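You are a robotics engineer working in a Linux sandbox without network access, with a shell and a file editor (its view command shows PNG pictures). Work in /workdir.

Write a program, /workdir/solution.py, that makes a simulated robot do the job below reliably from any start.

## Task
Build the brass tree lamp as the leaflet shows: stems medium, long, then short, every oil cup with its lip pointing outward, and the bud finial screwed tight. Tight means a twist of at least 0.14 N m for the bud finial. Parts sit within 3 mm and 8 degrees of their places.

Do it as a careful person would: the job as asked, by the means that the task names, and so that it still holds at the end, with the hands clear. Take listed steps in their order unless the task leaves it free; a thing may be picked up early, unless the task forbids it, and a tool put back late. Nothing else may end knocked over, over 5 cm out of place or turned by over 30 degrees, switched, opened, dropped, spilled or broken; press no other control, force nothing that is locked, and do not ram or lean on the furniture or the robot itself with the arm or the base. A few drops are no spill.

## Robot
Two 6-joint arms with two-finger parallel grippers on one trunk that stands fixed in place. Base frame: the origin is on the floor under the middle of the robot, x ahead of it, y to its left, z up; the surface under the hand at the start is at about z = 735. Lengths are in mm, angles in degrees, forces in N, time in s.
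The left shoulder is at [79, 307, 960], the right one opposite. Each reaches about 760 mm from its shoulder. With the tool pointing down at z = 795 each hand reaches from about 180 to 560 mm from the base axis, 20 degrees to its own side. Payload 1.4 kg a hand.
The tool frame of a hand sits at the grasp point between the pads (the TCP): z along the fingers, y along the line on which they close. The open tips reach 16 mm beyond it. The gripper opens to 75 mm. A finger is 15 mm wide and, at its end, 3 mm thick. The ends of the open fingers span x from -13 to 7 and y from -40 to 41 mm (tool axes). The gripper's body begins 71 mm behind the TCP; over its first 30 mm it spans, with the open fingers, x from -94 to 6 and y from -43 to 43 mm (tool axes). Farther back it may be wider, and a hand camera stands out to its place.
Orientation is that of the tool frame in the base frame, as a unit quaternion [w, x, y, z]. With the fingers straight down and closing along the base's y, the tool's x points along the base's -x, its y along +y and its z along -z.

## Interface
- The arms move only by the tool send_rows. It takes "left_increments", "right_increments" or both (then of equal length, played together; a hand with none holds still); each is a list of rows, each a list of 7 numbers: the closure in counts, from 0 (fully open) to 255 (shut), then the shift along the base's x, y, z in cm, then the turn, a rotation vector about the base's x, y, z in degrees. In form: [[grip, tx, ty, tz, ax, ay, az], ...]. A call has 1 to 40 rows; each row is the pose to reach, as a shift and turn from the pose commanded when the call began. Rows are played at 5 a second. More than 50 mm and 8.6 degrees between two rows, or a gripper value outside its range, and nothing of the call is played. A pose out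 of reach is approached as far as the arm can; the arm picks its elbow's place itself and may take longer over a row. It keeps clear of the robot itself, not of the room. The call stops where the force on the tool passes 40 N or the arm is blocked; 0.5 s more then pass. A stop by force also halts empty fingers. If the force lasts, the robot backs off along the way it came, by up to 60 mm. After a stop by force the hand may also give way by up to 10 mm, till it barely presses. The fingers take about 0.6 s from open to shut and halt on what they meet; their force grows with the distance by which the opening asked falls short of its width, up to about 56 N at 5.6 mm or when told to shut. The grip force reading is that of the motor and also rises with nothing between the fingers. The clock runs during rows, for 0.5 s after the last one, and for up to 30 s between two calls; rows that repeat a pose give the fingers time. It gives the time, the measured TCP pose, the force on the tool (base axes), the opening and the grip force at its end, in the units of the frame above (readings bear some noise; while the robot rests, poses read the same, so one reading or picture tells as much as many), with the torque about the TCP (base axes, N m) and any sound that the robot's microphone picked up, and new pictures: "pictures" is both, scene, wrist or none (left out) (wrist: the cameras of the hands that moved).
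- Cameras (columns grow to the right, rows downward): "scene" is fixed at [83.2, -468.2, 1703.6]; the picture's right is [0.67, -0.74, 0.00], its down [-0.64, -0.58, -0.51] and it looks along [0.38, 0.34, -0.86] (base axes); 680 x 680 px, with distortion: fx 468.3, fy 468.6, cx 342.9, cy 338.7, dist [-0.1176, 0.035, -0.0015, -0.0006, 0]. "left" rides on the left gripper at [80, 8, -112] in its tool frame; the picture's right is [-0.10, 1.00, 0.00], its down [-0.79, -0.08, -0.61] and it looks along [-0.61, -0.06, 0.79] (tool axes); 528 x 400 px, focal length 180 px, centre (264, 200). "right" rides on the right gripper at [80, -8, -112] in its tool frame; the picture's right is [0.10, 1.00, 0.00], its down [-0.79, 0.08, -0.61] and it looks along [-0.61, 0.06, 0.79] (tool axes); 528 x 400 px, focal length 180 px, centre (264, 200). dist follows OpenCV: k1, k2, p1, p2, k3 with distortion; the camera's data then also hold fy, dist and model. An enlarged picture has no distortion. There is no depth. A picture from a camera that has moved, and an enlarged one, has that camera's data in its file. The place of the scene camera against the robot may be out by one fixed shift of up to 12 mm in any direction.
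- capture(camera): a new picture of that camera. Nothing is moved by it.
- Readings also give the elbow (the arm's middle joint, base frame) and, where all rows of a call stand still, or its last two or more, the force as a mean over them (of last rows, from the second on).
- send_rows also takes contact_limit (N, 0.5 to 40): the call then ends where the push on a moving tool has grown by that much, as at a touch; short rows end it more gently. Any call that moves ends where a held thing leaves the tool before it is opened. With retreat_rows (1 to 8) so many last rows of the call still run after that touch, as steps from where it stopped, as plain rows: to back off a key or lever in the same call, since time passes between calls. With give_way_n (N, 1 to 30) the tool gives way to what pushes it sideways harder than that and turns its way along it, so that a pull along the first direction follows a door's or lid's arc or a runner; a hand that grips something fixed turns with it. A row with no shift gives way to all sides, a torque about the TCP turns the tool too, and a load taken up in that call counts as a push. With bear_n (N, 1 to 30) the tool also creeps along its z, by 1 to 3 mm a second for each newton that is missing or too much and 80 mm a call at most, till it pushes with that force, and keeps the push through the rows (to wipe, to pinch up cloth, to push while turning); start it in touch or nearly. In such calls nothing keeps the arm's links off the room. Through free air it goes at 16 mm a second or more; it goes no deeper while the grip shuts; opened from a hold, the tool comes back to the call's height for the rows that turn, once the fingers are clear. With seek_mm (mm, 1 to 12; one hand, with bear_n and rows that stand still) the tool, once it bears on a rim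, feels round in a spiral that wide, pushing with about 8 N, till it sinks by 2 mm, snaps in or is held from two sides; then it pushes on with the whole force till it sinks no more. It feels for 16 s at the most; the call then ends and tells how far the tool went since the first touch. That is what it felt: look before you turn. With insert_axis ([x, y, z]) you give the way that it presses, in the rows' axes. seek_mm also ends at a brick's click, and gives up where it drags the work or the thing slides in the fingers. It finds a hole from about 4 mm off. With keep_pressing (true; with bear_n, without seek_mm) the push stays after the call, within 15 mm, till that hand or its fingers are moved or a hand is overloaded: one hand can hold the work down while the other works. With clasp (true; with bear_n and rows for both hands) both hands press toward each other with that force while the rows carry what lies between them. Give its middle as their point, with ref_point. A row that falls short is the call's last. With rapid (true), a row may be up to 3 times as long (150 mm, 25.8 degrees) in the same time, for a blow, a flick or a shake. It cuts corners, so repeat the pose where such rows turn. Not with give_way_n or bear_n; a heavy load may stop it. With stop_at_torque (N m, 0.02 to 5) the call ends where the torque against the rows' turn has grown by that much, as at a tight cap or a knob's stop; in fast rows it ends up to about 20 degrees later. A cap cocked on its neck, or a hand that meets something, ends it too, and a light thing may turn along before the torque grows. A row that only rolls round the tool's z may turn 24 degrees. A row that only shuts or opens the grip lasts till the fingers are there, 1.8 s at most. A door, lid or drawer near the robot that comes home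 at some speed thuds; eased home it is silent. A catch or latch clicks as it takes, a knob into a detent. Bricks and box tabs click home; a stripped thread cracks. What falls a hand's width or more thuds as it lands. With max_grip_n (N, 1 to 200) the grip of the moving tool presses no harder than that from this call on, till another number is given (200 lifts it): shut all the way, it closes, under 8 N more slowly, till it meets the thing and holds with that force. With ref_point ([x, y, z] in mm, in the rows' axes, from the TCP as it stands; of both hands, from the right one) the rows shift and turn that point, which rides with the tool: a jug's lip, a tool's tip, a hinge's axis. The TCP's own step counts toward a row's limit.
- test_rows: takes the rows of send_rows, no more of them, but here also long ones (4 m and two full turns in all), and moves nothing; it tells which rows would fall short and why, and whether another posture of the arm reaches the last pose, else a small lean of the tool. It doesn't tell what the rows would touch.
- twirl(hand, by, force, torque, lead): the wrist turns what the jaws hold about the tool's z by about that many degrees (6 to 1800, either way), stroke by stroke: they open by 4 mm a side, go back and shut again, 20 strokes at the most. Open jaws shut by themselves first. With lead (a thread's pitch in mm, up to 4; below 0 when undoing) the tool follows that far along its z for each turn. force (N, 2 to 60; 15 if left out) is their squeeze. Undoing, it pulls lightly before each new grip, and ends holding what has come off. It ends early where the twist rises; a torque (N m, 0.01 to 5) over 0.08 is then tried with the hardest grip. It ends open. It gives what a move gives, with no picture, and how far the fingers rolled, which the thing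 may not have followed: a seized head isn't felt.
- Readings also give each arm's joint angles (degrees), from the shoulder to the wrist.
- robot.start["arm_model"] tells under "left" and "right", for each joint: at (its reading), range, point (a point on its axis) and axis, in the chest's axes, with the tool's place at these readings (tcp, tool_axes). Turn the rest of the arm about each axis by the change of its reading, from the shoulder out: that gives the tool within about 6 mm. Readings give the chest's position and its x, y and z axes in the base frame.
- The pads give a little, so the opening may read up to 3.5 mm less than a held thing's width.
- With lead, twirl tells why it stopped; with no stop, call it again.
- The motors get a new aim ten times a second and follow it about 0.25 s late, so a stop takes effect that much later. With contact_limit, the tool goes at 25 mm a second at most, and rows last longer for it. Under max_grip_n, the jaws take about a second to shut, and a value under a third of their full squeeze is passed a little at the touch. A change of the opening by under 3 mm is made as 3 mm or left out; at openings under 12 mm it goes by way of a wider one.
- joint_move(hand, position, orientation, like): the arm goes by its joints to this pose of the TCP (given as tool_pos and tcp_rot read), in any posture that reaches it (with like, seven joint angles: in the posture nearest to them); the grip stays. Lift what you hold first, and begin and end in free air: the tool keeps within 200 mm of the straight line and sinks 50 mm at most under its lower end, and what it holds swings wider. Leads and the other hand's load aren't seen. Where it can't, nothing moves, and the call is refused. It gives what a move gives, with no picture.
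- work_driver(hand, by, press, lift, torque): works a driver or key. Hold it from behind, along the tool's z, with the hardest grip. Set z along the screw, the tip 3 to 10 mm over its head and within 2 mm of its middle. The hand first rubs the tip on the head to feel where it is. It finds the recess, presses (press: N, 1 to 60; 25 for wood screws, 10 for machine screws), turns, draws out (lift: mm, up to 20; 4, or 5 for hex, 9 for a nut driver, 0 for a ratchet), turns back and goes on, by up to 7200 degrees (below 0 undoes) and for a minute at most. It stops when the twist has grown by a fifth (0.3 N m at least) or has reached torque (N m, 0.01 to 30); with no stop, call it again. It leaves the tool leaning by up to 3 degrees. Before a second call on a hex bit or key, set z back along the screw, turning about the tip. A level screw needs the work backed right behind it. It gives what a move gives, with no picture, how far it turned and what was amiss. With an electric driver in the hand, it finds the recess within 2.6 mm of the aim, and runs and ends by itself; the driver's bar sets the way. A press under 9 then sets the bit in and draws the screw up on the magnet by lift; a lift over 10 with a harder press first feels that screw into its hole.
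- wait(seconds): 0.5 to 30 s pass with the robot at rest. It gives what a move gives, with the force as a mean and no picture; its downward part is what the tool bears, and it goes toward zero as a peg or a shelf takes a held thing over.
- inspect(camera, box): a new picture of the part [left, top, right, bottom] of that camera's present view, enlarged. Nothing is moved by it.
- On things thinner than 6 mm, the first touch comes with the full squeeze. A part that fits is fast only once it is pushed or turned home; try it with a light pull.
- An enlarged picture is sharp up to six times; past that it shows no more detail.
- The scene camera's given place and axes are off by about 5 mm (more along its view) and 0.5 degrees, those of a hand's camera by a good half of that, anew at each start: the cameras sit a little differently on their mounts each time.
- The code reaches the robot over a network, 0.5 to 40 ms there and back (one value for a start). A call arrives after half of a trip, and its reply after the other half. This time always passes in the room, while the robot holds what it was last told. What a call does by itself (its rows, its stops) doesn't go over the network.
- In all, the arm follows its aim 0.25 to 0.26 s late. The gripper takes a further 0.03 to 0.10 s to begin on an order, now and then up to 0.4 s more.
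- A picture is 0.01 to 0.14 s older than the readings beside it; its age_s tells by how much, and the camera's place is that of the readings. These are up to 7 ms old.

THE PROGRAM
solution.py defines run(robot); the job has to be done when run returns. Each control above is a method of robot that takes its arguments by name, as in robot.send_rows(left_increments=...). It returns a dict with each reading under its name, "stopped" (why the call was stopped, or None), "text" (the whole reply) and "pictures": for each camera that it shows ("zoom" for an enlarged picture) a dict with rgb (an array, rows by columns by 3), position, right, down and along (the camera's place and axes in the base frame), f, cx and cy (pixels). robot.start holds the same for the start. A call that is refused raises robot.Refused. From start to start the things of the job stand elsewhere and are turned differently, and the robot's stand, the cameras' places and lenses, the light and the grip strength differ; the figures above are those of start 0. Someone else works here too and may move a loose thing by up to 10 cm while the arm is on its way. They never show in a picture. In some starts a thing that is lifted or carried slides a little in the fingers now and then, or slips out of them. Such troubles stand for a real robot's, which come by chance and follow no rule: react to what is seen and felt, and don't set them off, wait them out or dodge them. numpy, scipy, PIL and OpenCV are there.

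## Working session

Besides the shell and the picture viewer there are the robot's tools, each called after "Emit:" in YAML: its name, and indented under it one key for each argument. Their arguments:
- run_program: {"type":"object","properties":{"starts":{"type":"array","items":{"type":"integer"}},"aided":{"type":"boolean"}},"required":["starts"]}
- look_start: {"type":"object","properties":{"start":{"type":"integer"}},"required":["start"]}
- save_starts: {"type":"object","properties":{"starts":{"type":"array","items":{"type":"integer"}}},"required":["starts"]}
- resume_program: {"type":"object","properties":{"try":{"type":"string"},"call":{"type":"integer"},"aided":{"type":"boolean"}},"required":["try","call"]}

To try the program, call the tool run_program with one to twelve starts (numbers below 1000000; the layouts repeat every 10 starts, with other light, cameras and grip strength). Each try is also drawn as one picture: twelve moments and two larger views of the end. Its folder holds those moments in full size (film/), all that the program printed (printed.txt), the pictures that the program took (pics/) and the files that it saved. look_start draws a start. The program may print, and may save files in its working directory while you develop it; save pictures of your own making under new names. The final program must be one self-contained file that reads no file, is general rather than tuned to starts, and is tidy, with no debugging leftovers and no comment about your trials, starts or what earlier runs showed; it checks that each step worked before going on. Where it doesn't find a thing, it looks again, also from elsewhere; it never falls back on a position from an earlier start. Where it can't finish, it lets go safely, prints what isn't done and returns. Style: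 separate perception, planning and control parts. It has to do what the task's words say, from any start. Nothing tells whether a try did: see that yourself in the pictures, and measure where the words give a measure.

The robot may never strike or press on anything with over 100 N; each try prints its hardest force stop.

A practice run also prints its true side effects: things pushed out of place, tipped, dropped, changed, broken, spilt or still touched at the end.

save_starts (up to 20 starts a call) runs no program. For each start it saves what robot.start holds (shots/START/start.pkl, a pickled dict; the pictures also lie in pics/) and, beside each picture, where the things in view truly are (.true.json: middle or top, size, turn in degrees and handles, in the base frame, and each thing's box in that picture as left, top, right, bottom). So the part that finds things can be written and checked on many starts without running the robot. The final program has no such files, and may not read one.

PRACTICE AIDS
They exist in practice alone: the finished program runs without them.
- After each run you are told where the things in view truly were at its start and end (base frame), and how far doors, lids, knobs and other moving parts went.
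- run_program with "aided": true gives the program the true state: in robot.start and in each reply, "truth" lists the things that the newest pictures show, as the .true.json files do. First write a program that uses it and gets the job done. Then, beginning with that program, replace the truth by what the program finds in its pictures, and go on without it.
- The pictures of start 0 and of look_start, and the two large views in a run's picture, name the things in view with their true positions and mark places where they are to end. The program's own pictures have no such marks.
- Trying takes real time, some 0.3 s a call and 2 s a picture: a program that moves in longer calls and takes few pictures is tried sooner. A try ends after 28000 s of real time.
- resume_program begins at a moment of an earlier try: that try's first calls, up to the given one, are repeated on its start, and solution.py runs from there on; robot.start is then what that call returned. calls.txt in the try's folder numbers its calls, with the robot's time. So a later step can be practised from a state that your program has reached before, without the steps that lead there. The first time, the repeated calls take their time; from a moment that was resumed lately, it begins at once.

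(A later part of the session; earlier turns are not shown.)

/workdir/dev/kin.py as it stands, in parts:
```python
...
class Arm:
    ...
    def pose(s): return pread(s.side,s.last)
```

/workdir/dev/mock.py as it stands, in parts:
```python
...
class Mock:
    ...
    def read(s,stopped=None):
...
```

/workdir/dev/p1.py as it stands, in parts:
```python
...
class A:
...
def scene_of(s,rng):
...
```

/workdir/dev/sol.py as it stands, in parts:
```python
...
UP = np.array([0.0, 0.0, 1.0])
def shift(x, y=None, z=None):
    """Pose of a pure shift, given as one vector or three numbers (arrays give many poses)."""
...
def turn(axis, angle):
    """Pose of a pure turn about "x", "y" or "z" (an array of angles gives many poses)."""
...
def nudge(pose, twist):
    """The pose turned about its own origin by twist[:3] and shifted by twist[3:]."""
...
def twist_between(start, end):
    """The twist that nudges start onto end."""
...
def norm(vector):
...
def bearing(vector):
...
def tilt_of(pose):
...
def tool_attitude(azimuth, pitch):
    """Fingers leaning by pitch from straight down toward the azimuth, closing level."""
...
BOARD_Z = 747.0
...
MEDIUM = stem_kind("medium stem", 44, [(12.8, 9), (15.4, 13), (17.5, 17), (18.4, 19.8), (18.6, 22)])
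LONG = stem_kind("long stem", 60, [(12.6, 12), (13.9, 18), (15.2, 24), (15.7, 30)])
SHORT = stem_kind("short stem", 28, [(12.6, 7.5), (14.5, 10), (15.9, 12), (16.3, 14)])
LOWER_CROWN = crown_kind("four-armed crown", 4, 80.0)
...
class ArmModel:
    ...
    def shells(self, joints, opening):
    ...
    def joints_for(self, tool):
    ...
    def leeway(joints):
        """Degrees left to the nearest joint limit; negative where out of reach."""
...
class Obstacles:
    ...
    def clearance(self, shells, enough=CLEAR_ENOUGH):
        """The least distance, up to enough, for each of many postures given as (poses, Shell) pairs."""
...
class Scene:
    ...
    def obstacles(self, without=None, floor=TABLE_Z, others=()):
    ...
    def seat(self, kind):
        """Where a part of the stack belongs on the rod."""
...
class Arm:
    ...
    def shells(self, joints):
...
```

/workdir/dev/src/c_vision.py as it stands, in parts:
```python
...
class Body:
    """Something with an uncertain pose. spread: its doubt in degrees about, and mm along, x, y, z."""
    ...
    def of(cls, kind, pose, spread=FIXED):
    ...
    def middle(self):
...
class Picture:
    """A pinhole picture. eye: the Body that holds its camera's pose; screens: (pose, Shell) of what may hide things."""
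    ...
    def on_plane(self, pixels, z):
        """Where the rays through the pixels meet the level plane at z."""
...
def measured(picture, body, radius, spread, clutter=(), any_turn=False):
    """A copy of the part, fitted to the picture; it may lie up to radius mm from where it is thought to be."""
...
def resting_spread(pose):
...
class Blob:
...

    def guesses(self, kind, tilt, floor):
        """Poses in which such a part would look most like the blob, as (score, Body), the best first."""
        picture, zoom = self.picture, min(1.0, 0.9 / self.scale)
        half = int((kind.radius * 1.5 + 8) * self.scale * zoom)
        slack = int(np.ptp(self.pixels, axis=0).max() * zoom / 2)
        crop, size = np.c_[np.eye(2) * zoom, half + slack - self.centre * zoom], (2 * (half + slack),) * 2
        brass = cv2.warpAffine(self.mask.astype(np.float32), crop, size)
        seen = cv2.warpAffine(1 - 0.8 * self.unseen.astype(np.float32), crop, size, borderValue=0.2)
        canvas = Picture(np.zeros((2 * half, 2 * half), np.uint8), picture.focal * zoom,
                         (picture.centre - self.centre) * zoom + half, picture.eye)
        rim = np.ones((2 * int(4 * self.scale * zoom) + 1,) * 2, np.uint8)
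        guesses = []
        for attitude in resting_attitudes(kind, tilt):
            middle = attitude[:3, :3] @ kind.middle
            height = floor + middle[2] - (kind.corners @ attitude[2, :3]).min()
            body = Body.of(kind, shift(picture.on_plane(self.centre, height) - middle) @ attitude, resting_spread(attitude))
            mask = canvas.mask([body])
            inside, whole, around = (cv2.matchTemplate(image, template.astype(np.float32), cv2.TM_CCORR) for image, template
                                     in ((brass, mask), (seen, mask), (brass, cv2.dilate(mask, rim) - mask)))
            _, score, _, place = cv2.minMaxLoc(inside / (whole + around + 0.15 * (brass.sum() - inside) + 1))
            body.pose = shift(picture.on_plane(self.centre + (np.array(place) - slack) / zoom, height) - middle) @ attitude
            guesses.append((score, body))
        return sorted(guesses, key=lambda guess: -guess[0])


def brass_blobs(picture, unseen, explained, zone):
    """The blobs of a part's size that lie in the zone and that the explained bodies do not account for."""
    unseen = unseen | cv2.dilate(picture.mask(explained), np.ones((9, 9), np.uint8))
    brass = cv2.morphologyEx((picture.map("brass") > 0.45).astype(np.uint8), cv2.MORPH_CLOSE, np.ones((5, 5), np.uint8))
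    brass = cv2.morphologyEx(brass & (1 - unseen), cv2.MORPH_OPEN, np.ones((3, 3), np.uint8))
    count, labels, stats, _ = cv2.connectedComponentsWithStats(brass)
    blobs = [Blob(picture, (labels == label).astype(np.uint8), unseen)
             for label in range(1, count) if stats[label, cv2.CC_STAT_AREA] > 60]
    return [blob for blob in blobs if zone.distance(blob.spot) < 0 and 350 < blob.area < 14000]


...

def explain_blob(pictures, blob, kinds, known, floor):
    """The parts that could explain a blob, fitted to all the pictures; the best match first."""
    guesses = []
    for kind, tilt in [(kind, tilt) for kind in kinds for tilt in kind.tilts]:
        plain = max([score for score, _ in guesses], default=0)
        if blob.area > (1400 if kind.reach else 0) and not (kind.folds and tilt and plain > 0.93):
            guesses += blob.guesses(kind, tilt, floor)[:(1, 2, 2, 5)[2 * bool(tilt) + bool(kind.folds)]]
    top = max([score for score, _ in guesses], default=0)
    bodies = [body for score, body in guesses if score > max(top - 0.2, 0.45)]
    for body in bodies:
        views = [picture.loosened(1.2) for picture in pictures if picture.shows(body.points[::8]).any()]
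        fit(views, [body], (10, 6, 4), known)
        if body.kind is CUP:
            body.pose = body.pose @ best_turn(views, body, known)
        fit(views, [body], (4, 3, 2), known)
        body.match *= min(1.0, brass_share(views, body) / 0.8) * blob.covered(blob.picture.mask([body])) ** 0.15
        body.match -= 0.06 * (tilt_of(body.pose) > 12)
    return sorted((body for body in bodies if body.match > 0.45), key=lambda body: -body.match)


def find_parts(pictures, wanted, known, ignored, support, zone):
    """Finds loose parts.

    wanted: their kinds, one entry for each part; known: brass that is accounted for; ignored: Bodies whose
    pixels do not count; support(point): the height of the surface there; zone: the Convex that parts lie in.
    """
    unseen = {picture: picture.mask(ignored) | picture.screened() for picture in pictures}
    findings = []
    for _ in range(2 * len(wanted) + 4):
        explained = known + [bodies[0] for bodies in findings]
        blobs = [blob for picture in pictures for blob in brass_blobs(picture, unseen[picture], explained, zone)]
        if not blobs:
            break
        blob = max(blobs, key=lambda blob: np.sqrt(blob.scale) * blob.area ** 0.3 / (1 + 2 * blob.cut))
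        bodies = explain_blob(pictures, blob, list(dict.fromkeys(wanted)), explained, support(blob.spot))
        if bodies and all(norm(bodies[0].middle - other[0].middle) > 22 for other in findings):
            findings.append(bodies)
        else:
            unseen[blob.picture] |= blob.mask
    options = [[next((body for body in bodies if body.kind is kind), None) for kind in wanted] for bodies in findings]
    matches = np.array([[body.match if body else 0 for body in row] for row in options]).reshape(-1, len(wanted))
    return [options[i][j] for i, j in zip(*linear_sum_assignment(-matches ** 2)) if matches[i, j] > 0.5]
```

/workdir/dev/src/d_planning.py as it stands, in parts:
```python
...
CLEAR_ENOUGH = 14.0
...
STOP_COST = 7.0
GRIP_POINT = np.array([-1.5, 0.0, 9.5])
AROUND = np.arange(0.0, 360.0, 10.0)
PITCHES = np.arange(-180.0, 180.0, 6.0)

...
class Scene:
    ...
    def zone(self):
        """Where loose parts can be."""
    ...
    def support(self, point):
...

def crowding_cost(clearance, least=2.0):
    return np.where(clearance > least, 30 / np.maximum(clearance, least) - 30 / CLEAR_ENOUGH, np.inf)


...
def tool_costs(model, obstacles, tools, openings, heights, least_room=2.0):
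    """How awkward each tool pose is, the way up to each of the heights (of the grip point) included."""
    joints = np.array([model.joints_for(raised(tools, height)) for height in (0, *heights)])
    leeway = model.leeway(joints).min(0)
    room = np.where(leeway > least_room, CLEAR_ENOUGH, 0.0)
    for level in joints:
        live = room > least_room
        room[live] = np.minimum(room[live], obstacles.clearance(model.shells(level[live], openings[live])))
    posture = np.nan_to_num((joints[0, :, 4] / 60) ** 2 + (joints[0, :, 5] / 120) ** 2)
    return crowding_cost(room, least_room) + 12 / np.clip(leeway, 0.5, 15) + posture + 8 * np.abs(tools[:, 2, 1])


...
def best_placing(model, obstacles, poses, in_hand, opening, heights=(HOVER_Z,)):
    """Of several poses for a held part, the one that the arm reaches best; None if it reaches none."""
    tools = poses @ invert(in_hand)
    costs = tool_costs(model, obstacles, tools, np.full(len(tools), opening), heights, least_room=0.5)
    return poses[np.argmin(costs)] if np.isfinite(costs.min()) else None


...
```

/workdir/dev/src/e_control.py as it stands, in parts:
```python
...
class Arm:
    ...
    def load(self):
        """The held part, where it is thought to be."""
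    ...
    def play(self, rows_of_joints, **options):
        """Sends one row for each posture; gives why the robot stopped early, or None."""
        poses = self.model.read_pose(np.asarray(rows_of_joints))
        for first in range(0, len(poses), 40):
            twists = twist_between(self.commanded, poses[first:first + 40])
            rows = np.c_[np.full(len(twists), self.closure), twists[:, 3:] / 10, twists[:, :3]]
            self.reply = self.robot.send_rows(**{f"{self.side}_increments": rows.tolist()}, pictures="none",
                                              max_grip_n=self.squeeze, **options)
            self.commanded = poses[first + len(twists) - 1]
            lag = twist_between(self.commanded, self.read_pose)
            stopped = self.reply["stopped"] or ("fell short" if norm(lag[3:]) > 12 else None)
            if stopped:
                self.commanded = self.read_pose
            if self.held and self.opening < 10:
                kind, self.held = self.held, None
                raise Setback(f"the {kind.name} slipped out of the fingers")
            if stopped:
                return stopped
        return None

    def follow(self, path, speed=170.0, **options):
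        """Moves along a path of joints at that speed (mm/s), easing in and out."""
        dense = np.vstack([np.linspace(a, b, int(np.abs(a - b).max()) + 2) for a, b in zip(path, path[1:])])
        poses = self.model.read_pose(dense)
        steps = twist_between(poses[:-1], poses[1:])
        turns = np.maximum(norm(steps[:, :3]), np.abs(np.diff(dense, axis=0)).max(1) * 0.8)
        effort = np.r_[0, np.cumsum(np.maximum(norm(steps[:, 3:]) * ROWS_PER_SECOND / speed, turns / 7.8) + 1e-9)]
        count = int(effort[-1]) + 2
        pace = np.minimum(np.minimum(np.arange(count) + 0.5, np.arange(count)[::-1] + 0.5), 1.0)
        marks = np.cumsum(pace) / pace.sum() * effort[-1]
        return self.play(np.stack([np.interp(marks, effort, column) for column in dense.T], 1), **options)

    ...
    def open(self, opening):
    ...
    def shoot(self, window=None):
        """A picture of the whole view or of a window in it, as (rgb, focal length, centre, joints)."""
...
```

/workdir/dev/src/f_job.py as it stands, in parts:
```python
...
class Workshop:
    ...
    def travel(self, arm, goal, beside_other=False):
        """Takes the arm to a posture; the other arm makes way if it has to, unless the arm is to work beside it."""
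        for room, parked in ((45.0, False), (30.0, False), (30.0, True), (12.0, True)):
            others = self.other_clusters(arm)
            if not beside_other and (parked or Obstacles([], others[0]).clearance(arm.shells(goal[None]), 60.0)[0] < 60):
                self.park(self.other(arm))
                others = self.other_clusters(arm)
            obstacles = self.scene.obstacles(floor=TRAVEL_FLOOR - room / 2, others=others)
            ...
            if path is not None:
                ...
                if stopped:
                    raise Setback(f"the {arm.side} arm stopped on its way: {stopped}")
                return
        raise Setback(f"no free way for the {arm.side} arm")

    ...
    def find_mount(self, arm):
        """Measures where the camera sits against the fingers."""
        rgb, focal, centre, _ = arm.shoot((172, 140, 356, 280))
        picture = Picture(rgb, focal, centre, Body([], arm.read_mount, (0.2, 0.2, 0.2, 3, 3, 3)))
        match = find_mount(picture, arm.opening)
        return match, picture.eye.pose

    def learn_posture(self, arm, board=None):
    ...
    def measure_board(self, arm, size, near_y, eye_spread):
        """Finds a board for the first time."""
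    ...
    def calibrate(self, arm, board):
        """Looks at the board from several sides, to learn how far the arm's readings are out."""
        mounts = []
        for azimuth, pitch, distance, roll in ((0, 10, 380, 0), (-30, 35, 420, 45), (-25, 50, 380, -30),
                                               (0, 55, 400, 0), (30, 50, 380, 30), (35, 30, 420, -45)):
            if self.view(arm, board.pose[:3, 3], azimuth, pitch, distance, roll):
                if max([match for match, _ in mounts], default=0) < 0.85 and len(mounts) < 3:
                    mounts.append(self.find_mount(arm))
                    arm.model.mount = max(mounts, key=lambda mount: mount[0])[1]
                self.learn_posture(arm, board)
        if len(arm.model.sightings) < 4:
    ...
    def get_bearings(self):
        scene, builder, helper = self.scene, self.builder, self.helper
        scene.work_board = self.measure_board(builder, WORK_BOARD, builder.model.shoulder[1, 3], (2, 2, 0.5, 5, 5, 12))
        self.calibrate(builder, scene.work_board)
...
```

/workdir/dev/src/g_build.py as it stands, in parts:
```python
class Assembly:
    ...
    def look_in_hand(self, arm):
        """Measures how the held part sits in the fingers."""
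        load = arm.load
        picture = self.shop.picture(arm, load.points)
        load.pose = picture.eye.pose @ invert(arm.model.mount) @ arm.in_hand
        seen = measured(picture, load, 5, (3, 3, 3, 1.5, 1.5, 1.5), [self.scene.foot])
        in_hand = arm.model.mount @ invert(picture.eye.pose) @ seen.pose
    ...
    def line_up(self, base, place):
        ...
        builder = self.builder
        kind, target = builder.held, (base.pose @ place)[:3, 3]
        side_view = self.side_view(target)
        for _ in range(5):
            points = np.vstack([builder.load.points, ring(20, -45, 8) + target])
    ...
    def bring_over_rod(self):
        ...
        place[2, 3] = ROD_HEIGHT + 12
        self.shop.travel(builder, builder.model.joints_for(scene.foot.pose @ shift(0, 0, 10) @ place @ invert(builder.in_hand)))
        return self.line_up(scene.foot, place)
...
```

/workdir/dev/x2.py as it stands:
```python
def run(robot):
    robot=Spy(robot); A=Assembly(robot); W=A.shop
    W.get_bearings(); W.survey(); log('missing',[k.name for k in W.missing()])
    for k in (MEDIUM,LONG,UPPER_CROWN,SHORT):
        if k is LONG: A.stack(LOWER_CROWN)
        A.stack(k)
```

Emit:
run_program:
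  starts: [0,7]
  aided: true

```text
start 0: the program crashed; ended at 141 s after 90 calls; force stops 0; side effects: gl low is still touched; picture: runs/009_start0/film.png
truly, at the start (base frame, mm): medium lamp stem middle [669.0, -376.0, 757.0], turned -153.0 degrees; four-armed crown middle [520.0, 140.0, 759.0], turned -90.0 degrees; brass oil cup middle [391.0, 344.0, 760.0], turned 2.0 degrees; brass oil cup middle [487.0, 366.0, 760.0], turned 100.0 degrees; brass oil cup middle [561.0, 360.0, 760.0], turned 110.0 degrees; brass oil cup middle [390.0, 212.0, 760.0], turned 175.0 degrees; long lamp stem middle [637.0, -515.0, 750.0], turned 88.0 degrees; three-armed crown middle [428.0, -476.0, 759.0], turned -12.0 degrees; brass oil cup middle [360.0, 303.0, 751.0], turned 46.0 degrees; brass oil cup middle [486.0, 275.0, 760.0], turned -110.0 degrees; brass oil cup middle [563.0, 272.0, 760.0], turned -30.0 degrees; short lamp stem middle [551.0, -473.0, 761.0], turned -163.0 degrees; bud finial middle [672.0, -294.0, 748.0], turned -57.0 degrees; green school t-shirt middle [423.0, 561.0, 769.0], its own corners (two of the hem, then the upper outer ends) [[436.0, 528.0, 745.0], [440.0, 554.0, 740.0], [508.0, 619.0, 740.0], [321.0, 534.0, 740.0]], the middle of its top edge [405.0, 605.0, 741.0], 22% lying open; washing basket middle [420.0, 555.0, 780.0], turned 0.0 degrees; lamp foot middle [478.0, -260.0, 863.0], turned -90.0 degrees
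truly, at the end (base frame, mm): medium lamp stem middle [374.0, -90.0, 842.0], turned -113.0 degrees; four-armed crown middle [520.0, 140.0, 759.0], turned -90.0 degrees; brass oil cup middle [391.0, 344.0, 760.0], turned 2.0 degrees; brass oil cup middle [487.0, 366.0, 760.0], turned 100.0 degrees; brass oil cup middle [561.0, 360.0, 760.0], turned 110.0 degrees; brass oil cup middle [390.0, 212.0, 760.0], turned 175.0 degrees; long lamp stem middle [637.0, -515.0, 750.0], turned 88.0 degrees; three-armed crown middle [428.0, -476.0, 759.0], turned -12.0 degrees; brass oil cup middle [360.0, 303.0, 751.0], turned 46.0 degrees; brass oil cup middle [486.0, 275.0, 760.0], turned -110.0 degrees; brass oil cup middle [563.0, 272.0, 760.0], turned -30.0 degrees; short lamp stem middle [551.0, -473.0, 761.0], turned -163.0 degrees; bud finial middle [672.0, -294.0, 748.0], turned -57.0 degrees; lamp foot middle [478.0, -260.0, 863.0], turned -90.0 degrees; lamp parts board middle [488.0, 230.0, 741.0], turned -90.0 degrees; lamp work board middle [488.0, -330.0, 747.0], turned -90.0 degrees
Traceback (most recent call last):
  File "solution.py", line 1754, in run
    A.stack(k)
    ~~~~~~~^^^
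  File "solution.py", line 1693, in stack
    self.thread()
    ~~~~~~~~~~~^^
  File "solution.py", line 1674, in thread
    foot = self.bring_over_rod()
  File "solution.py", line 1653, in bring_over_rod
    raise Setback(f"the {kind.name} does not sit well in the fingers")
<run_path>.Setback: the medium stem does not sit well in the fingers

start 7: the program crashed; ended at 100 s after 64 calls; force stops 0; side effects: none; picture: runs/009_start7/film.png
truly, at the start (base frame, mm): medium lamp stem middle [642.0, -250.0, 753.0], turned -125.0 degrees; four-armed crown middle [520.0, 140.0, 759.0], turned -90.0 degrees; brass oil cup middle [416.0, 360.0, 760.0], turned 60.0 degrees; brass oil cup middle [487.0, 366.0, 760.0], turned 100.0 degrees; brass oil cup middle [561.0, 360.0, 760.0], turned 110.0 degrees; brass oil cup middle [398.0, 84.0, 760.0], turned -155.0 degrees; long lamp stem middle [573.0, -425.0, 777.0], turned -90.0 degrees; three-armed crown middle [442.0, -451.0, 759.0], turned -23.0 degrees; brass oil cup middle [349.0, 273.0, 747.0], turned -128.0 degrees; brass oil cup middle [486.0, 275.0, 760.0], turned -110.0 degrees; brass oil cup middle [563.0, 259.0, 760.0], turned -180.0 degrees; short lamp stem middle [342.0, -344.0, 751.0], turned 97.0 degrees; bud finial middle [616.0, -358.0, 752.0], turned 2.0 degrees; lamp foot middle [478.0, -260.0, 863.0], turned -90.0 degrees; green school t-shirt middle [423.0, 561.0, 769.0], its own corners (two of the hem, then the upper outer ends) [[436.0, 528.0, 745.0], [440.0, 554.0, 740.0], [508.0, 619.0, 740.0], [321.0, 534.0, 740.0]], the middle of its top edge [405.0, 605.0, 741.0], 22% lying open; washing basket middle [420.0, 555.0, 780.0], turned 0.0 degrees
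truly, at the end (base frame, mm): medium lamp stem middle [642.0, -250.0, 753.0], turned -125.0 degrees; four-armed crown middle [520.0, 140.0, 759.0], turned -90.0 degrees; brass oil cup middle [416.0, 360.0, 760.0], turned 60.0 degrees; brass oil cup middle [487.0, 366.0, 760.0], turned 100.0 degrees; brass oil cup middle [561.0, 360.0, 760.0], turned 110.0 degrees; brass oil cup middle [398.0, 84.0, 760.0], turned -155.0 degrees; long lamp stem middle [573.0, -425.0, 777.0], turned -90.0 degrees; three-armed crown middle [442.0, -451.0, 759.0], turned -23.0 degrees; brass oil cup middle [349.0, 273.0, 747.0], turned -128.0 degrees; brass oil cup middle [486.0, 275.0, 760.0], turned -110.0 degrees; brass oil cup middle [563.0, 259.0, 760.0], turned -180.0 degrees; short lamp stem middle [342.0, -344.0, 751.0], turned 97.0 degrees; bud finial middle [616.0, -358.0, 752.0], turned 2.0 degrees; lamp foot middle [478.0, -260.0, 863.0], turned -90.0 degrees; lamp work board middle [488.0, -330.0, 747.0], turned -90.0 degrees; lamp parts board middle [488.0, 230.0, 741.0], turned -90.0 degrees
Traceback (most recent call last):
  File "solution.py", line 1754, in run
    A.stack(k)
    ~~~~~~~^^^
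  File "solution.py", line 1692, in stack
    self.fetch(part, grasp_costs(self.builder.model, self.scene.obstacles(part), kind, self.scene.seat(kind), self.over_rod(kind)))
    ~~~~~~~~~~^^^^^^^^^^^^^^^^^^^^^^^^^^^^^^^^^^^^^^^^^^^^^^^^^^^^^^^^^^^^^^^^^^^^^^^^^^^^^^^^^^^^^^^^^^^^^^^^^^^^^^^^^^^^^^^^^^^^^
  File "solution.py", line 1588, in fetch
    self.take(part, move)
    ~~~~~~~~~^^^^^^^^^^^^
  File "solution.py", line 1537, in take
    self.look_at(arm, part, 15)
    ~~~~~~~~~~~~^^^^^^^^^^^^^^^
  File "solution.py", line 1516, in look_at
    raise Setback(f"the {part.kind.name} is not where it was")
<run_path>.Setback: the medium stem is not where it was
```

```bash
cd /workdir; cut -c1-170 runs/009_start0/log.txt; echo; tail -22 runs/009_start7/log.txt | cut -c1-170; ls runs/009_start0/dbg | tail -22 | tr '\n' ' '; ls runs/009_start7/dbg | tail -4
```

```text
[2 4s c1]   fit measure_board [0.89] [-1.88 -1.91  0.04 -0.95  0.83  1.61]
[4 5s c1]   fit find_mount [0.42] [-0.11 -0.12  0.11  0.61 -0.1  -3.33]
[5 5s c2]   fit learn_posture [0.81] [ -1.54  -2.13  -1.55 -20.33  18.75  -2.  ]
[7 8s c2]   fit find_mount [0.63] [-0.07 -0.13  0.04  0.61 -0.15 -2.92]
[8 8s c2]   fit learn_posture [0.85] [-0.5   0.24 -2.32  4.57 12.39 -0.7 ]
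[10 12s c2]   fit find_mount [0.62] [ 0.   -0.15  0.07  0.71  0.01 -3.18]
[11 12s c2]   fit learn_posture [0.86] [-0.5  -0.79 -1.91 -9.15 12.12  0.41]
[13 15s c3]   fit learn_posture [0.89] [-0.34 -0.04  0.58  0.11  0.57 -0.84]
[15 18s c3]   fit learn_posture [0.82] [-0.12 -0.75  0.61 -6.57 -1.96 -1.65]
[17 21s c3]   fit learn_posture [0.96] [-0.9  -0.31  0.02 -0.6   8.69 -2.8 ]
[19 25s c3]   fit find_foot [0.88]
[20 25s c3]   fit find_foot [0.9]
[23 31s c4]   fit measure_board [0.84] [-0.09  0.11 -0.    0.    0.   -0.02]
[26 38s c4]   fit find_mount [0.92] [-0.01  0.05 -0.13  0.13 -0.41 -0.31]
[27 38s c4]   fit learn_posture [0.93 0.94 0.47] [-0.9   3.41 -0.77 22.55  6.53  4.25]
[29 42s c4]   fit learn_posture [0.69 0.88 0.  ] [-0.77  0.09 -1.4   6.04  9.39 -4.94]
[31 45s c5]   fit learn_posture [0.83 0.87 0.79] [ 0.07 -0.31 -0.85 -2.14  5.05 -0.45]
[33 47s c5]   fit learn_posture [0.82 0.87 0.84] [-0.12 -0.18 -0.65  0.33  6.74 -1.8 ]
[35 50s c5]   fit learn_posture [0.91 0.87 0.  ] [ 0.05 -0.64 -1.35 -3.97  7.49 -4.91]
[37 53s c6]   fit learn_posture [0.   0.92 0.  ] [-0.2   0.41  1.2   4.23 -1.27  2.5 ]
[39 56s c6]   fit learn_posture [0.9  0.92 0.89] [ 0.19  0.33  0.38  1.74 -0.64  1.64]
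[42 58s c6]   fit learn_posture [0.75 0.92 0.  ] [-0.23 -0.13 -0.51  0.23  0.78 -0.04]
[45 60s c6]   fit learn_posture [0.89 0.84 0.77] [-0.07  0.02  0.68  3.06 -1.87  0.42]
[46 60s c29]   found oil cup [405.61 345.48 749.04] tilt 0 yaw -1 match 0.67
[46 60s c29]   found oil cup [409.36 208.92 761.1 ] tilt 0 yaw 173 match 0.95
[46 60s c29]   found oil cup [504.46 274.88 759.47] tilt 0 yaw -112 match 0.93
[46 60s c29]   found oil cup [371.81 297.53 750.9 ] tilt 51 yaw 45 match 0.78
[46 60s c29]   found four-armed crown [531.34 134.31 759.06] tilt 0 yaw 44 match 0.93
[46 60s c29]   found oil cup [506.76 356.28 759.27] tilt 0 yaw 97 match 0.89
[46 60s c29]   found oil cup [573.64 268.24 759.6 ] tilt 0 yaw -37 match 0.88
[46 60s c29]   found oil cup [591.56 353.28 760.39] tilt 60 yaw 112 match 0.83
[48 86s c30]   fit learn_posture [0.85 0.87 0.96] [-0.11  0.14 -0.18  1.43  2.97  0.26]
[51 88s c30]   fit learn_posture [0.89 0.85 0.95] [ 0.37  0.1   0.07  3.23 -1.74 -1.73]
[54 90s c30]   fit learn_posture [0.87 0.   0.96] [ 0.42  0.69  0.38  3.5  -1.39 -0.13]
[57 92s c30]   fit learn_posture [0.95 0.   0.92] [-0.04  0.44  0.2   2.92  0.65 -0.29]
[60 95s c30]   fit learn_posture [0.97 0.69 0.91] [ 0.08  0.58 -0.11  3.85 -1.16 -0.84]
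[61 95s c35]   found three-armed crown [ 423.55 -495.06  759.8 ] tilt 0 yaw 77 match 0.92
[61 95s c35]   found medium stem [ 673.28 -385.52  756.31] tilt 0 yaw 1 match 0.95
[61 95s c35]   found short stem [ 550.88 -481.17  761.13] tilt 0 yaw -1 match 0.95
[61 95s c35]   found long stem [ 637.65 -526.48  749.97] tilt 89 yaw -157 match 0.89
[61 95s c35]   found bud finial [ 678.88 -302.95  745.46] tilt 93 yaw 140 match 0.76
[61 95s c35] missing []
[61 95s c35] MOVE medium stem(673,-386 t0) r c22 a=42 wp=42 az=-9 -> (388,-88 t0)
[63 107s c35]   fit learn_posture [0. 0. 0.] [0. 0. 0. 0. 0. 0.]
[64 107s c35] look medium stem 0.92 [ 0.05  0.21  1.43 -2.41 -0.79  1.38]
[66 109s c36] look medium stem 0.82 [ 0.    0.18  1.8  -0.86 -1.69  0.5 ]
[69 114s c36] gripped medium stem width 36.2 of 37.2 [ 0.13  0.   -0.06 -0.03  0.09 -0.46]
[71 116s c36] in hand medium stem 0.79 [-0.16 -0.91  0.01 -1.22  0.07 -1.98] width 36.0
[73 123s c36]   fit learn_posture [0.   0.79 0.96] [-0.06 -0.14  0.32 -1.02 -0.37 -0.63]
[75 125s c36] in hand medium stem 0.86 [ 0.   -0.92  0.05  3.6   0.06  6.99] width 36.0
[77 128s c36] STOPPED stopped in row 4 (right hand): the force on the tool changed by as much as was asked; the commanded pose now lies on the row's line, as far along as
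[77 128s c36] TEXT stopped in row 4 (right hand): the force on the tool changed by as much as was asked; the commanded pose now lies on the row's line, as far along as th
[80 130s c36] look medium stem 0.93 [-0.14  0.19 -2.19 -0.5  -0.6   0.24]
[80 130s c36] MOVE medium stem(388,-89 t0) r c13 a=54 wp=54 az=28 -> goal
[82 132s c36]   fit learn_posture [0.   0.77 0.96] [-0.23  0.19 -0.18  0.47  1.02 -0.02]
[83 132s c36] look medium stem 0.89 [-0.13 -0.03  1.29 -0.31  1.13 -0.13]
[85 134s c36] look medium stem 0.74 [-0.01  0.08  1.34 -0.08 -0.24 -0.03]
[88 139s c36] gripped medium stem width 36.0 of 37.2 [ 0.04 -0.33 -0.03  1.43 -0.46  0.52]
[90 141s c36] in hand medium stem 0.86 [-1.02 -0.35 -0.17  1.28  0.31 -1.14] width 36.0

[46 57s c29]   found oil cup [405.59  82.03 758.86] tilt 0 yaw -157 match 0.87
[46 57s c29]   found oil cup [492.46 278.57 759.44] tilt 0 yaw -112 match 0.93
[46 57s c29]   found oil cup [354.15 276.45 750.47] tilt 54 yaw -129 match 0.81
[46 57s c29]   found oil cup [417.91 355.99 759.24] tilt 0 yaw 60 match 0.93
[46 57s c29]   found four-armed crown [521.46 138.45 759.61] tilt 0 yaw 45 match 0.94
[46 57s c29]   found oil cup [493.65 359.76 759.11] tilt 0 yaw 99 match 0.87
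[46 57s c29]   found medium stem [ 646.91 -261.74  754.93] tilt 86 yaw 140 match 0.72
[46 57s c29]   found oil cup [568.9  353.49 759.49] tilt 0 yaw 114 match 0.87
[46 57s c29]   found oil cup [574.2  257.17 759.61] tilt 0 yaw 179 match 0.90
[48 82s c29]   fit learn_posture [0.89 0.9  0.96] [ 0.22  0.27  0.18  1.47 -1.87  1.66]
[51 85s c30]   fit learn_posture [0.9  0.85 0.83] [ 0.03 -0.32  0.11  3.52 -0.33 -2.26]
[54 87s c30]   fit learn_posture [0.87 0.   0.96] [ 0.53 -0.23  0.48 -0.33 -3.64 -4.55]
[57 90s c30]   fit learn_posture [0.88 0.   0.92] [ 0.01  0.45 -0.21  2.52 -1.19 -0.28]
[60 91s c30]   fit learn_posture [0.9  0.   0.87] [-0.13  0.37 -0.41  2.78 -0.52  0.41]
[61 91s c33]   found three-armed crown [ 435.77 -467.75  759.24] tilt 0 yaw 67 match 0.96
[61 91s c33]   found long stem [ 571.97 -429.61  777.33] tilt 0 yaw 1 match 0.97
[61 91s c33]   found short stem [ 341.82 -347.32  751.25] tilt 85 yaw -6 match 0.89
[61 91s c33]   found bud finial [ 615.84 -362.74  750.44] tilt 125 yaw 160 match 0.87
[61 91s c33] missing []
[61 91s c33] MOVE medium stem(647,-262 t86) r c21 a=-36 wp=50 az=-40 -> (302,-626 t86)
[63 100s c34]   fit learn_posture [0. 0. 0.] [0. 0. 0. 0. 0. 0.]
[64 100s c34] look medium stem 0.32 [ 2.24  1.51 -4.74 -4.51  4.41 -7.44]
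026_46_find.jpg 027_48_learn_posture.jpg 028_51_learn_posture.jpg 029_54_learn_posture.jpg 030_57_learn_posture.jpg 031_60_learn_posture.jpg 032_61_find.jpg 033_61_find.jpg 034_61_find.jpg 035_61_find.jpg 036_61_find.jpg 037_63_learn_posture.jpg 038_64_look_at.jpg 039_66_look_at.jpg 040_71_look_in_hand.jpg 041_73_learn_posture.jpg 042_75_look_in_hand.jpg 043_80_look_at.jpg 044_82_learn_posture.jpg 045_83_look_at.jpg 046_85_look_at.jpg 047_90_look_in_hand.jpg 035_61_find.jpg
036_61_find.jpg
037_63_learn_posture.jpg
038_64_look_at.jpg
```

```bash
cd /workdir; python3 dev/m.py runs/009_start0 3 4 38-40 42 43 45-47; grep -m1 -A0 STOPPED runs/009_start0/log.txt; sed -n '/^77\b/,+1p' runs/009_start0/calls.txt | cut -c1-400; tail -3 runs/009_start0/calls.txt | cut -c1-300
```

```text
['004_7_find_mount.jpg', '038_64_look_at.jpg', '039_66_look_at.jpg', '040_71_look_in_hand.jpg', '042_75_look_in_hand.jpg', '043_80_look_at.jpg', '045_83_look_at.jpg', '046_85_look_at.jpg', '047_90_look_in_hand.jpg']
[77 128s c36] STOPPED stopped in row 4 (right hand): the force on the tool changed by as much as was asked; the commanded pose now lies on the row's line, as far along as the tool got
77 127.5 s send_rows
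78 128.7 s send_rows
88 139.1 s send_rows
89 141.1 s send_rows
90 141.1 s inspect
```

View /workdir/view/a.png

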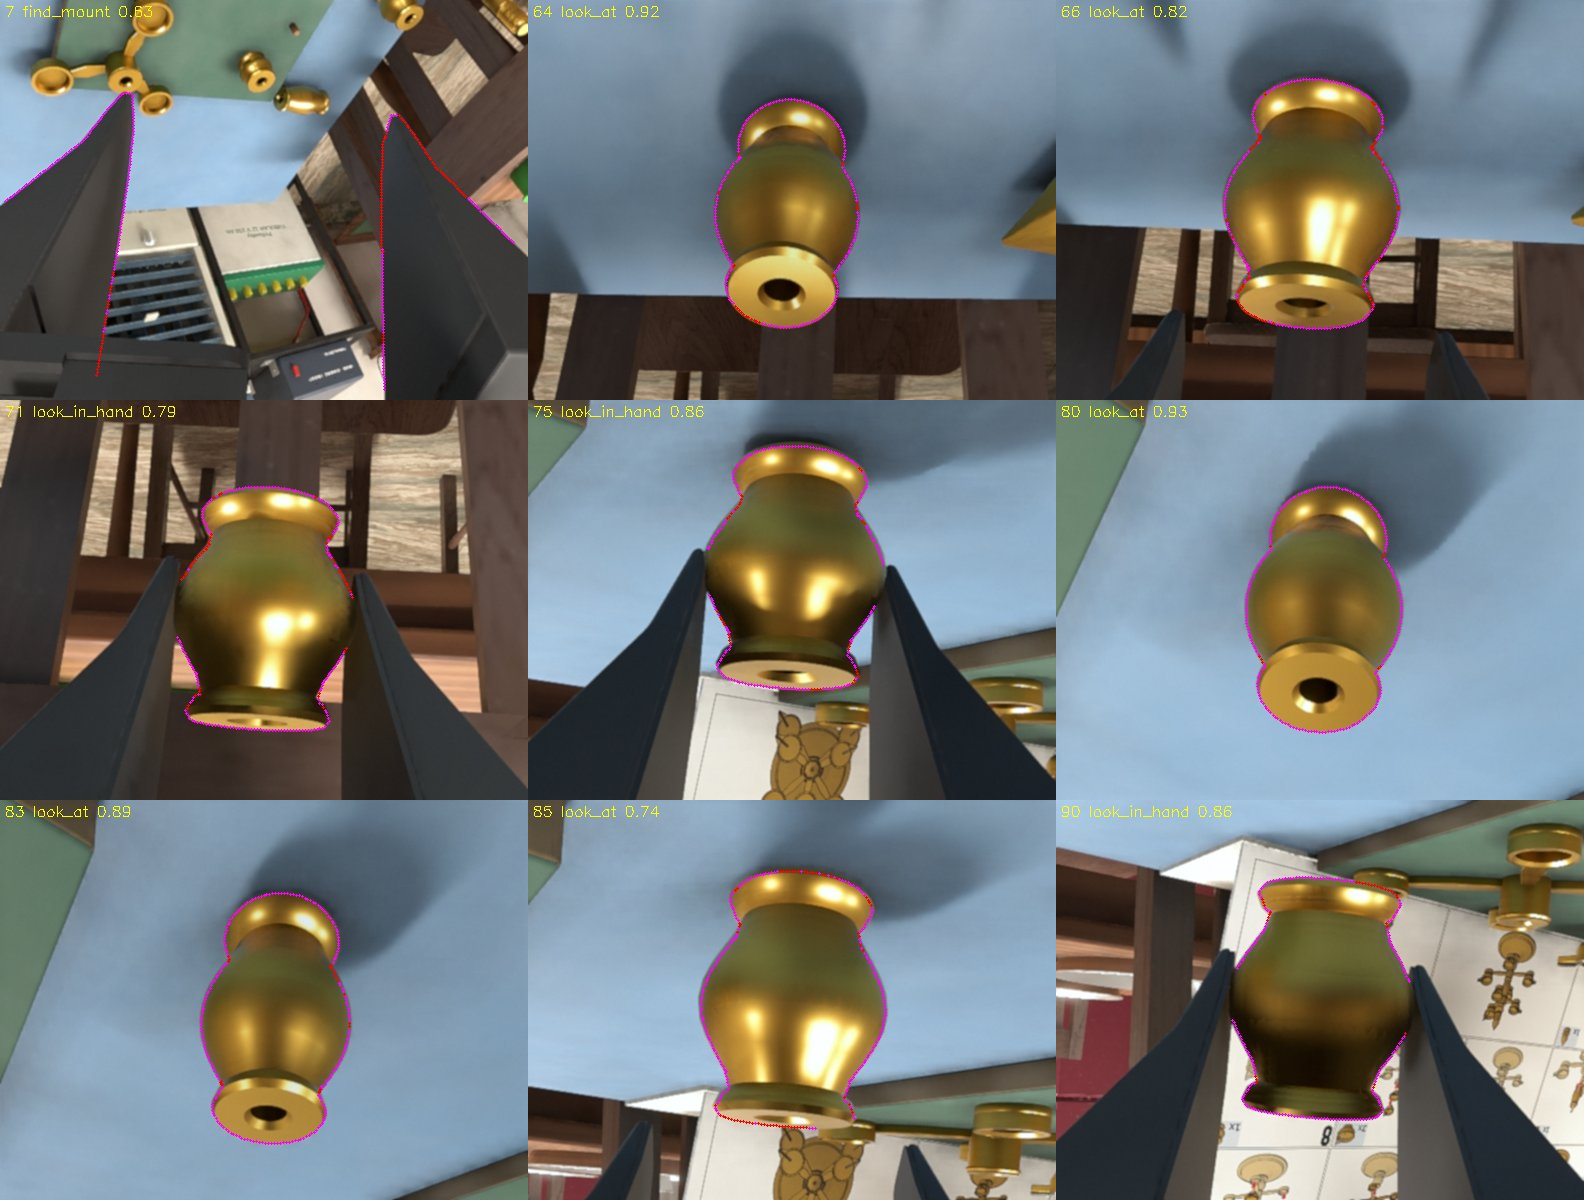

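```bash
cd /workdir; cat > dev/p2.py <<'E'
from p1 import *
import sol
sc=scene_of(0,np.random.default_rng(0)); sc.loose=[]; R=A('right'); ob=sc.obstacles()
for gp in ([-1.5,0,9.5],[-3.5,0,6.5],[-4.7,0,7.1],[-4,0,3]):
  print(gp)
  for k in (MEDIUM,LOWER_CROWN,LONG,SHORT):
    out=[]
    for a in (36,42,48,54,60,66):
        G=tool_attitude(0,a)@shift(-np.array(gp)); r=[]
        for P in (shift(sc.seat(k)[:3,3]),shift(478,-260,900),shift(380,-80,735),shift(420,-420,747)):
            az=bearing(P[:3,3]-[60,-300,0]); T=P@shift(0,0,k.grip_height)@turn('z',az)@G; q=R.model.joints_for(T[None]); 
            r.append('%.0f'%ob.clearance(R.model.shells(q,np.array([k.grip_width+15])))[0] if R.model.leeway(q)[0]>0 else 'X')
        out.append('%d:'%a+'/'.join(r))
    print('  ',k.name[:6],*out)
E
python3 dev/p2.py
```

```text
import 1.1335909366607666 [('oil cup', 276, 4), ('oil cup', 276, 4), ('oil cup', 276, 4), ('oil cup', 276, 4), ('oil cup', 276, 4), ('oil cup', 276, 4), ('oil cup', 276, 4), ('medium stem', 342, 5), ('four-armed crown', 859, 10), ('long stem', 374, 5), ('three-armed crown', 587, 8), ('short stem', 254, 5), ('bud finial', 241, 5), ('lamp foot', 2633, 6)]
[-1.5, 0, 9.5]
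   medium 36:-15/14/14/14 42:-15/14/14/14 48:-7/14/14/14 54:2/14/9/14 60:10/14/-8/4 66:12/14/-25/-13
   four-a 36:-14/14/14/14 42:-14/14/14/14 48:-6/14/14/14 54:3/14/6/14 60:11/14/-11/1 66:14/14/-28/-16
   long s 36:-6/14/14/14 42:0/14/14/14 48:7/14/14/14 54:14/14/14/14 60:14/14/-0/12 66:14/14/-17/-5
   short  36:14/14/11/11 42:14/14/11/11 48:14/14/12/12 54:14/14/1/13 60:14/14/-16/-4 66:14/14/X/-21
[-3.5, 0, 6.5]
   medium 36:-14/14/14/14 42:-15/14/14/14 48:-7/14/14/14 54:2/14/6/14 60:8/14/-11/1 66:9/14/-28/-16
   four-a 36:-15/14/12/12 42:-14/14/13/13 48:-7/14/14/14 54:1/14/3/14 60:10/14/-14/-2 66:14/14/-31/-19
   long s 36:-9/14/14/14 42:-3/14/14/14 48:4/14/14/14 54:12/14/14/14 60:14/14/-3/9 66:14/14/-20/-8
   short  36:14/14/7/7 42:14/14/8/8 48:14/14/9/9 54:14/14/-2/9 60:14/14/-19/-7 66:14/14/X/-24
[-4.7, 0, 7.1]
   medium 36:-14/14/14/14 42:-14/14/14/14 48:-6/14/14/14 54:3/14/5/14 60:8/14/-12/-0 66:9/14/-29/-17
   four-a 36:-15/14/12/12 42:-14/14/13/13 48:-6/14/13/13 54:2/14/2/14 60:11/14/-15/-3 66:14/14/-32/-20
   long s 36:-8/14/14/14 42:-2/14/14/14 48:5/14/14/14 54:13/14/13/14 60:14/14/-4/8 66:14/14/-21/-9
   short  36:14/14/7/7 42:14/14/8/8 48:14/14/8/8 54:14/14/-3/9 60:14/14/-20/-8 66:14/14/X/X
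[-4, 0, 3]
   medium 36:-14/14/12/12 42:-15/14/13/13 48:-9/14/14/14 54:-1/14/3/14 60:8/14/-14/-2 66:9/14/-30/-18
   four-a 36:-15/14/9/9 42:-14/14/10/10 48:-9/14/11/11 54:-0/14/0/12 60:8/14/-17/-5 66:14/14/-33/-21
   long s 36:-12/14/14/14 42:-6/14/14/14 48:1/14/14/14 54:9/14/11/14 60:14/14/-6/6 66:14/14/-22/-10
   short  36:14/12/4/4 42:14/14/5/5 48:14/14/6/6 54:14/14/-5/7 60:14/14/-22/-10 66:14/14/-38/-26
```

```bash
cd /workdir; python3 - <<'E'
f='dev/src/d_planning.py'; s=open(f).read()
s=s.replace("PITCHES = np.arange(-180.0, 180.0, 6.0)","""LEANS = np.array([8, 16, 24, 32, 39, 45, 51, 54, 57, 60, 66, 74, 82.0])
PITCHES = np.concatenate([np.r_[-90, -LEANS[::-1], 0, LEANS] + half for half in (0, 180)])""")
s=s.replace("GRIP_POINT = np.array([-1.5, 0.0, 9.5])","GRIP_POINT = np.array([-3.0, 0.0, 7.5])")
s=s.replace('''def crowding_cost(clearance, least=2.0):
    return np.where(clearance > least, 30 / np.maximum(clearance, least) - 30 / CLEAR_ENOUGH, np.inf)''','''def crowding_cost(clearance, least=2.0):
    return np.where(clearance > least, 30 / (np.maximum(clearance, least) - least + 2) - 30 / (CLEAR_ENOUGH - least + 2), np.inf)''')
s=s.replace("room = np.where(leeway > least_room, CLEAR_ENOUGH, 0.0)","room = np.where(leeway > max(least_room, 0), CLEAR_ENOUGH, least_room)")
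s=s.replace("heights, least_room=0.5)","heights, least_room=-2.0)")
open(f,'w').write(s)

f='dev/src/c_vision.py'; s=open(f).read()
s=s.replace("def guesses(self, kind, tilt, floor):","def guesses(self, kind, tilt, support):")
s=s.replace('''            height = floor + middle[2] - (kind.corners @ attitude[2, :3]).min()
            body = Body.of(kind, shift(picture.on_plane(self.centre, height) - middle) @ attitude, resting_spread(attitude))
''','''            height = middle[2] - (kind.corners @ attitude[2, :3]).min()
            body = Body.of(kind, shift(picture.on_plane(self.centre, floor + height) - middle) @ attitude, resting_spread(attitude))
''')
s=s.replace('''            body.pose = shift(picture.on_plane(self.centre + (np.array(place) - slack) / zoom, height) - middle) @ attitude
''','''            pixel = self.centre + (np.array(place) - slack) / zoom
            height += support(picture.on_plane(pixel, BOARD_Z + height))
            body.pose = shift(picture.on_plane(pixel, height) - middle) @ attitude
''')
s=s.replace("        guesses = []\n        for attitude in resting","        guesses, floor = [], support(self.spot)\n        for attitude in resting")
s=s.replace("def explain_blob(pictures, blob, kinds, known, floor):","def explain_blob(pictures, blob, kinds, known, support):").replace("blob.guesses(kind, tilt, floor)","blob.guesses(kind, tilt, support)").replace("explained, support(blob.spot))","explained, support)")
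s=s.replace("if zone.distance(blob.spot) < 0 and 350 < blob.area < 14000]","if zone.distance(blob.spot) < 0 and 350 < blob.area < 14000\n            and norm(blob.spot - picture.eye.pose[:3, 3]) < 500]")
s=s.replace("body.match -= 0.06 * (tilt_of(body.pose) > 12)","body.match -= 0.09 * (tilt_of(body.pose) > 12)")
open(f,'w').write(s)

f='dev/src/e_control.py'; s=open(f).read()
a=s.index("            self.commanded = poses[first + len(twists) - 1]"); b=s.index("            if self.held and self.opening < 10")
s=s[:a]+'''            stopped = self.reply["stopped"]
            self.track_aim(np.vstack([np.zeros(6), twists]) if stopped else twists[-1:])
            if norm(twist_between(self.commanded, self.read_pose)[3:]) > 12:
                self.commanded, stopped = self.read_pose, stopped or "fell short"
'''+s[b:]
s=s.replace('''    def follow(self, path''','''    def track_aim(self, twists):
        """The robot's aim now lies on the line through these twists, as far along as the tool got."""
        if len(twists) > 1:
            twists = np.vstack([np.linspace(a, b, 20) for a, b in zip(twists, twists[1:])])
        got = twist_between(self.commanded, self.read_pose)
        self.commanded = nudge(self.commanded, twists[np.argmin(norm((twists - got) * [2, 2, 2, 1, 1, 1]))])

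    def settle_aim(self):
        """In free air, takes up a share of what lies between the reckoned aim and the tool."""
        self.commanded = nudge(self.commanded, 0.25 * twist_between(self.commanded, self.read_pose))

    def follow(self, path''')
open(f,'w').write(s)

f='dev/src/f_job.py'; s=open(f).read()
s=s.replace('''on its way: {stopped}")
                return''','''on its way: {stopped}")
                arm.settle_aim()
                return''')
s=s.replace('''        mounts = []
        for azimuth, pitch, distance, roll in ((0, 10, 380, 0)''','''        for azimuth, pitch, distance, roll in ((0, 25, 430, 0)''')
s=s.replace('''                if max([match for match, _ in mounts], default=0) < 0.85 and len(mounts) < 3:
                    mounts.append(self.find_mount(arm))
                    arm.model.mount = max(mounts, key=lambda mount: mount[0])[1]
''','')
s=s.replace('''        rgb, focal, centre, _ = arm.shoot((172, 140, 356, 280))
        picture = Picture(rgb, focal, centre, Body([], arm.read_mount, (0.2, 0.2, 0.2, 3, 3, 3)))
        match = find_mount(picture, arm.opening)
        return match, picture.eye.pose
''','''        best = 0.0
        for y, azimuth in ((-40, 0), (-100, -30), (40, 30)):
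            tool = shift(300, arm.model.shoulder[1, 3] + y, 900) @ tool_attitude(azimuth, -12.0)
            self.travel(arm, arm.model.joints_for(tool))
            rgb, focal, centre, _ = arm.shoot((172, 140, 356, 280))
            picture = Picture(rgb, focal, centre, Body([], arm.read_mount, (0.2, 0.2, 0.2, 3, 3, 3)))
            match = find_mount(picture, arm.opening)
            if match > best:
                best, arm.model.mount = match, picture.eye.pose
            if best > 0.8:
                break
''')
s=s.replace('''        scene.work_board = self.measure_board(''','''        self.find_mount(builder)
        self.find_mount(helper)
        scene.work_board = self.measure_board(''')
open(f,'w').write(s)
f='dev/src/g_build.py'; s=open(f).read()
s=s.replace("seen = measured(picture, load, 5, (3, 3, 3, 1.5, 1.5, 1.5), [self.scene.foot])","seen = measured(picture, load, 10, (3, 3, 3, 1.5, 1.5, 1.5), [self.scene.foot])")
s=s.replace("picture = self.shop.picture(arm, load.points)","picture = self.shop.picture(arm, np.vstack([load.points, load.points - 8 * UP]))")
s=s.replace('''        kind, target = builder.held, (base.pose @ place)[:3, 3]
''','''        kind, target = builder.held, (base.pose @ place)[:3, 3]
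        self.look_in_hand(builder)
''')
s=s.replace("scene.foot.pose @ shift(0, 0, 10) @ place","scene.foot.pose @ shift(0, 0, 18) @ place")
open(f,'w').write(s)
E
python3 dev/build.py dev/x2.py; timeout 500 python3 dev/mock.py 7 2>&1 | tail -30; grep -v "  f" /tmp/mock7/log.txt | cut -c1-170 | grep "MOVE"
```

```text
   MOCK grip medium stem [-0.28  0.05  1.51]
   MOCK set down medium stem [285.6   -1.86 757.  ] fall -0.9
   MOCK grip medium stem [-0.65  0.15  1.52]
   MOCK on rod medium stem off [-1.    1.23  1.28] tilt 0.3 yaw 82
   MOCK grip four-armed crown [-0.33  0.38  1.1 ]
   MOCK on rod four-armed crown off [-0.67 -0.34  1.17] tilt 0.1 yaw -135
   MOCK grip long stem [-0.19  0.12  0.99]
   MOCK on rod long stem off [-0.63 -0.92  0.33] tilt 0.1 yaw -75
   MOCK grip three-armed crown [-0.06 -0.02  1.04]
   MOCK on rod three-armed crown off [-0.03  0.82  1.29] tilt 0.2 yaw 120
   MOCK grip short stem [-0.41 -0.33  1.32]
   MOCK on rod short stem off [-1.87  0.39  2.05] tilt 0.5 yaw 120
mock time 263.6999999999951 cpu 36.21591798
[61 69s c26] MOVE medium stem(634,-278 t103) r c18 a=148 wp=45 az=49 -> (280,-28 t0)
[80 92s c27] MOVE medium stem(280,-28 t179) r c8 a=135 wp=46 az=-35 -> goal
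[110 123s c28] MOVE four-armed crown(515,112 t0) r c10 a=57 wp=57 az=50 -> goal
[141 164s c31] MOVE long stem(564,-452 t0) r c2 a=54 wp=54 az=-11 -> goal
[172 198s c33] MOVE three-armed crown(429,-490 t0) r c6 a=32 wp=32 az=7 -> goal
[203 231s c35] MOVE short stem(335,-370 t91) r c5 a=120 wp=29 az=6 -> goal
```

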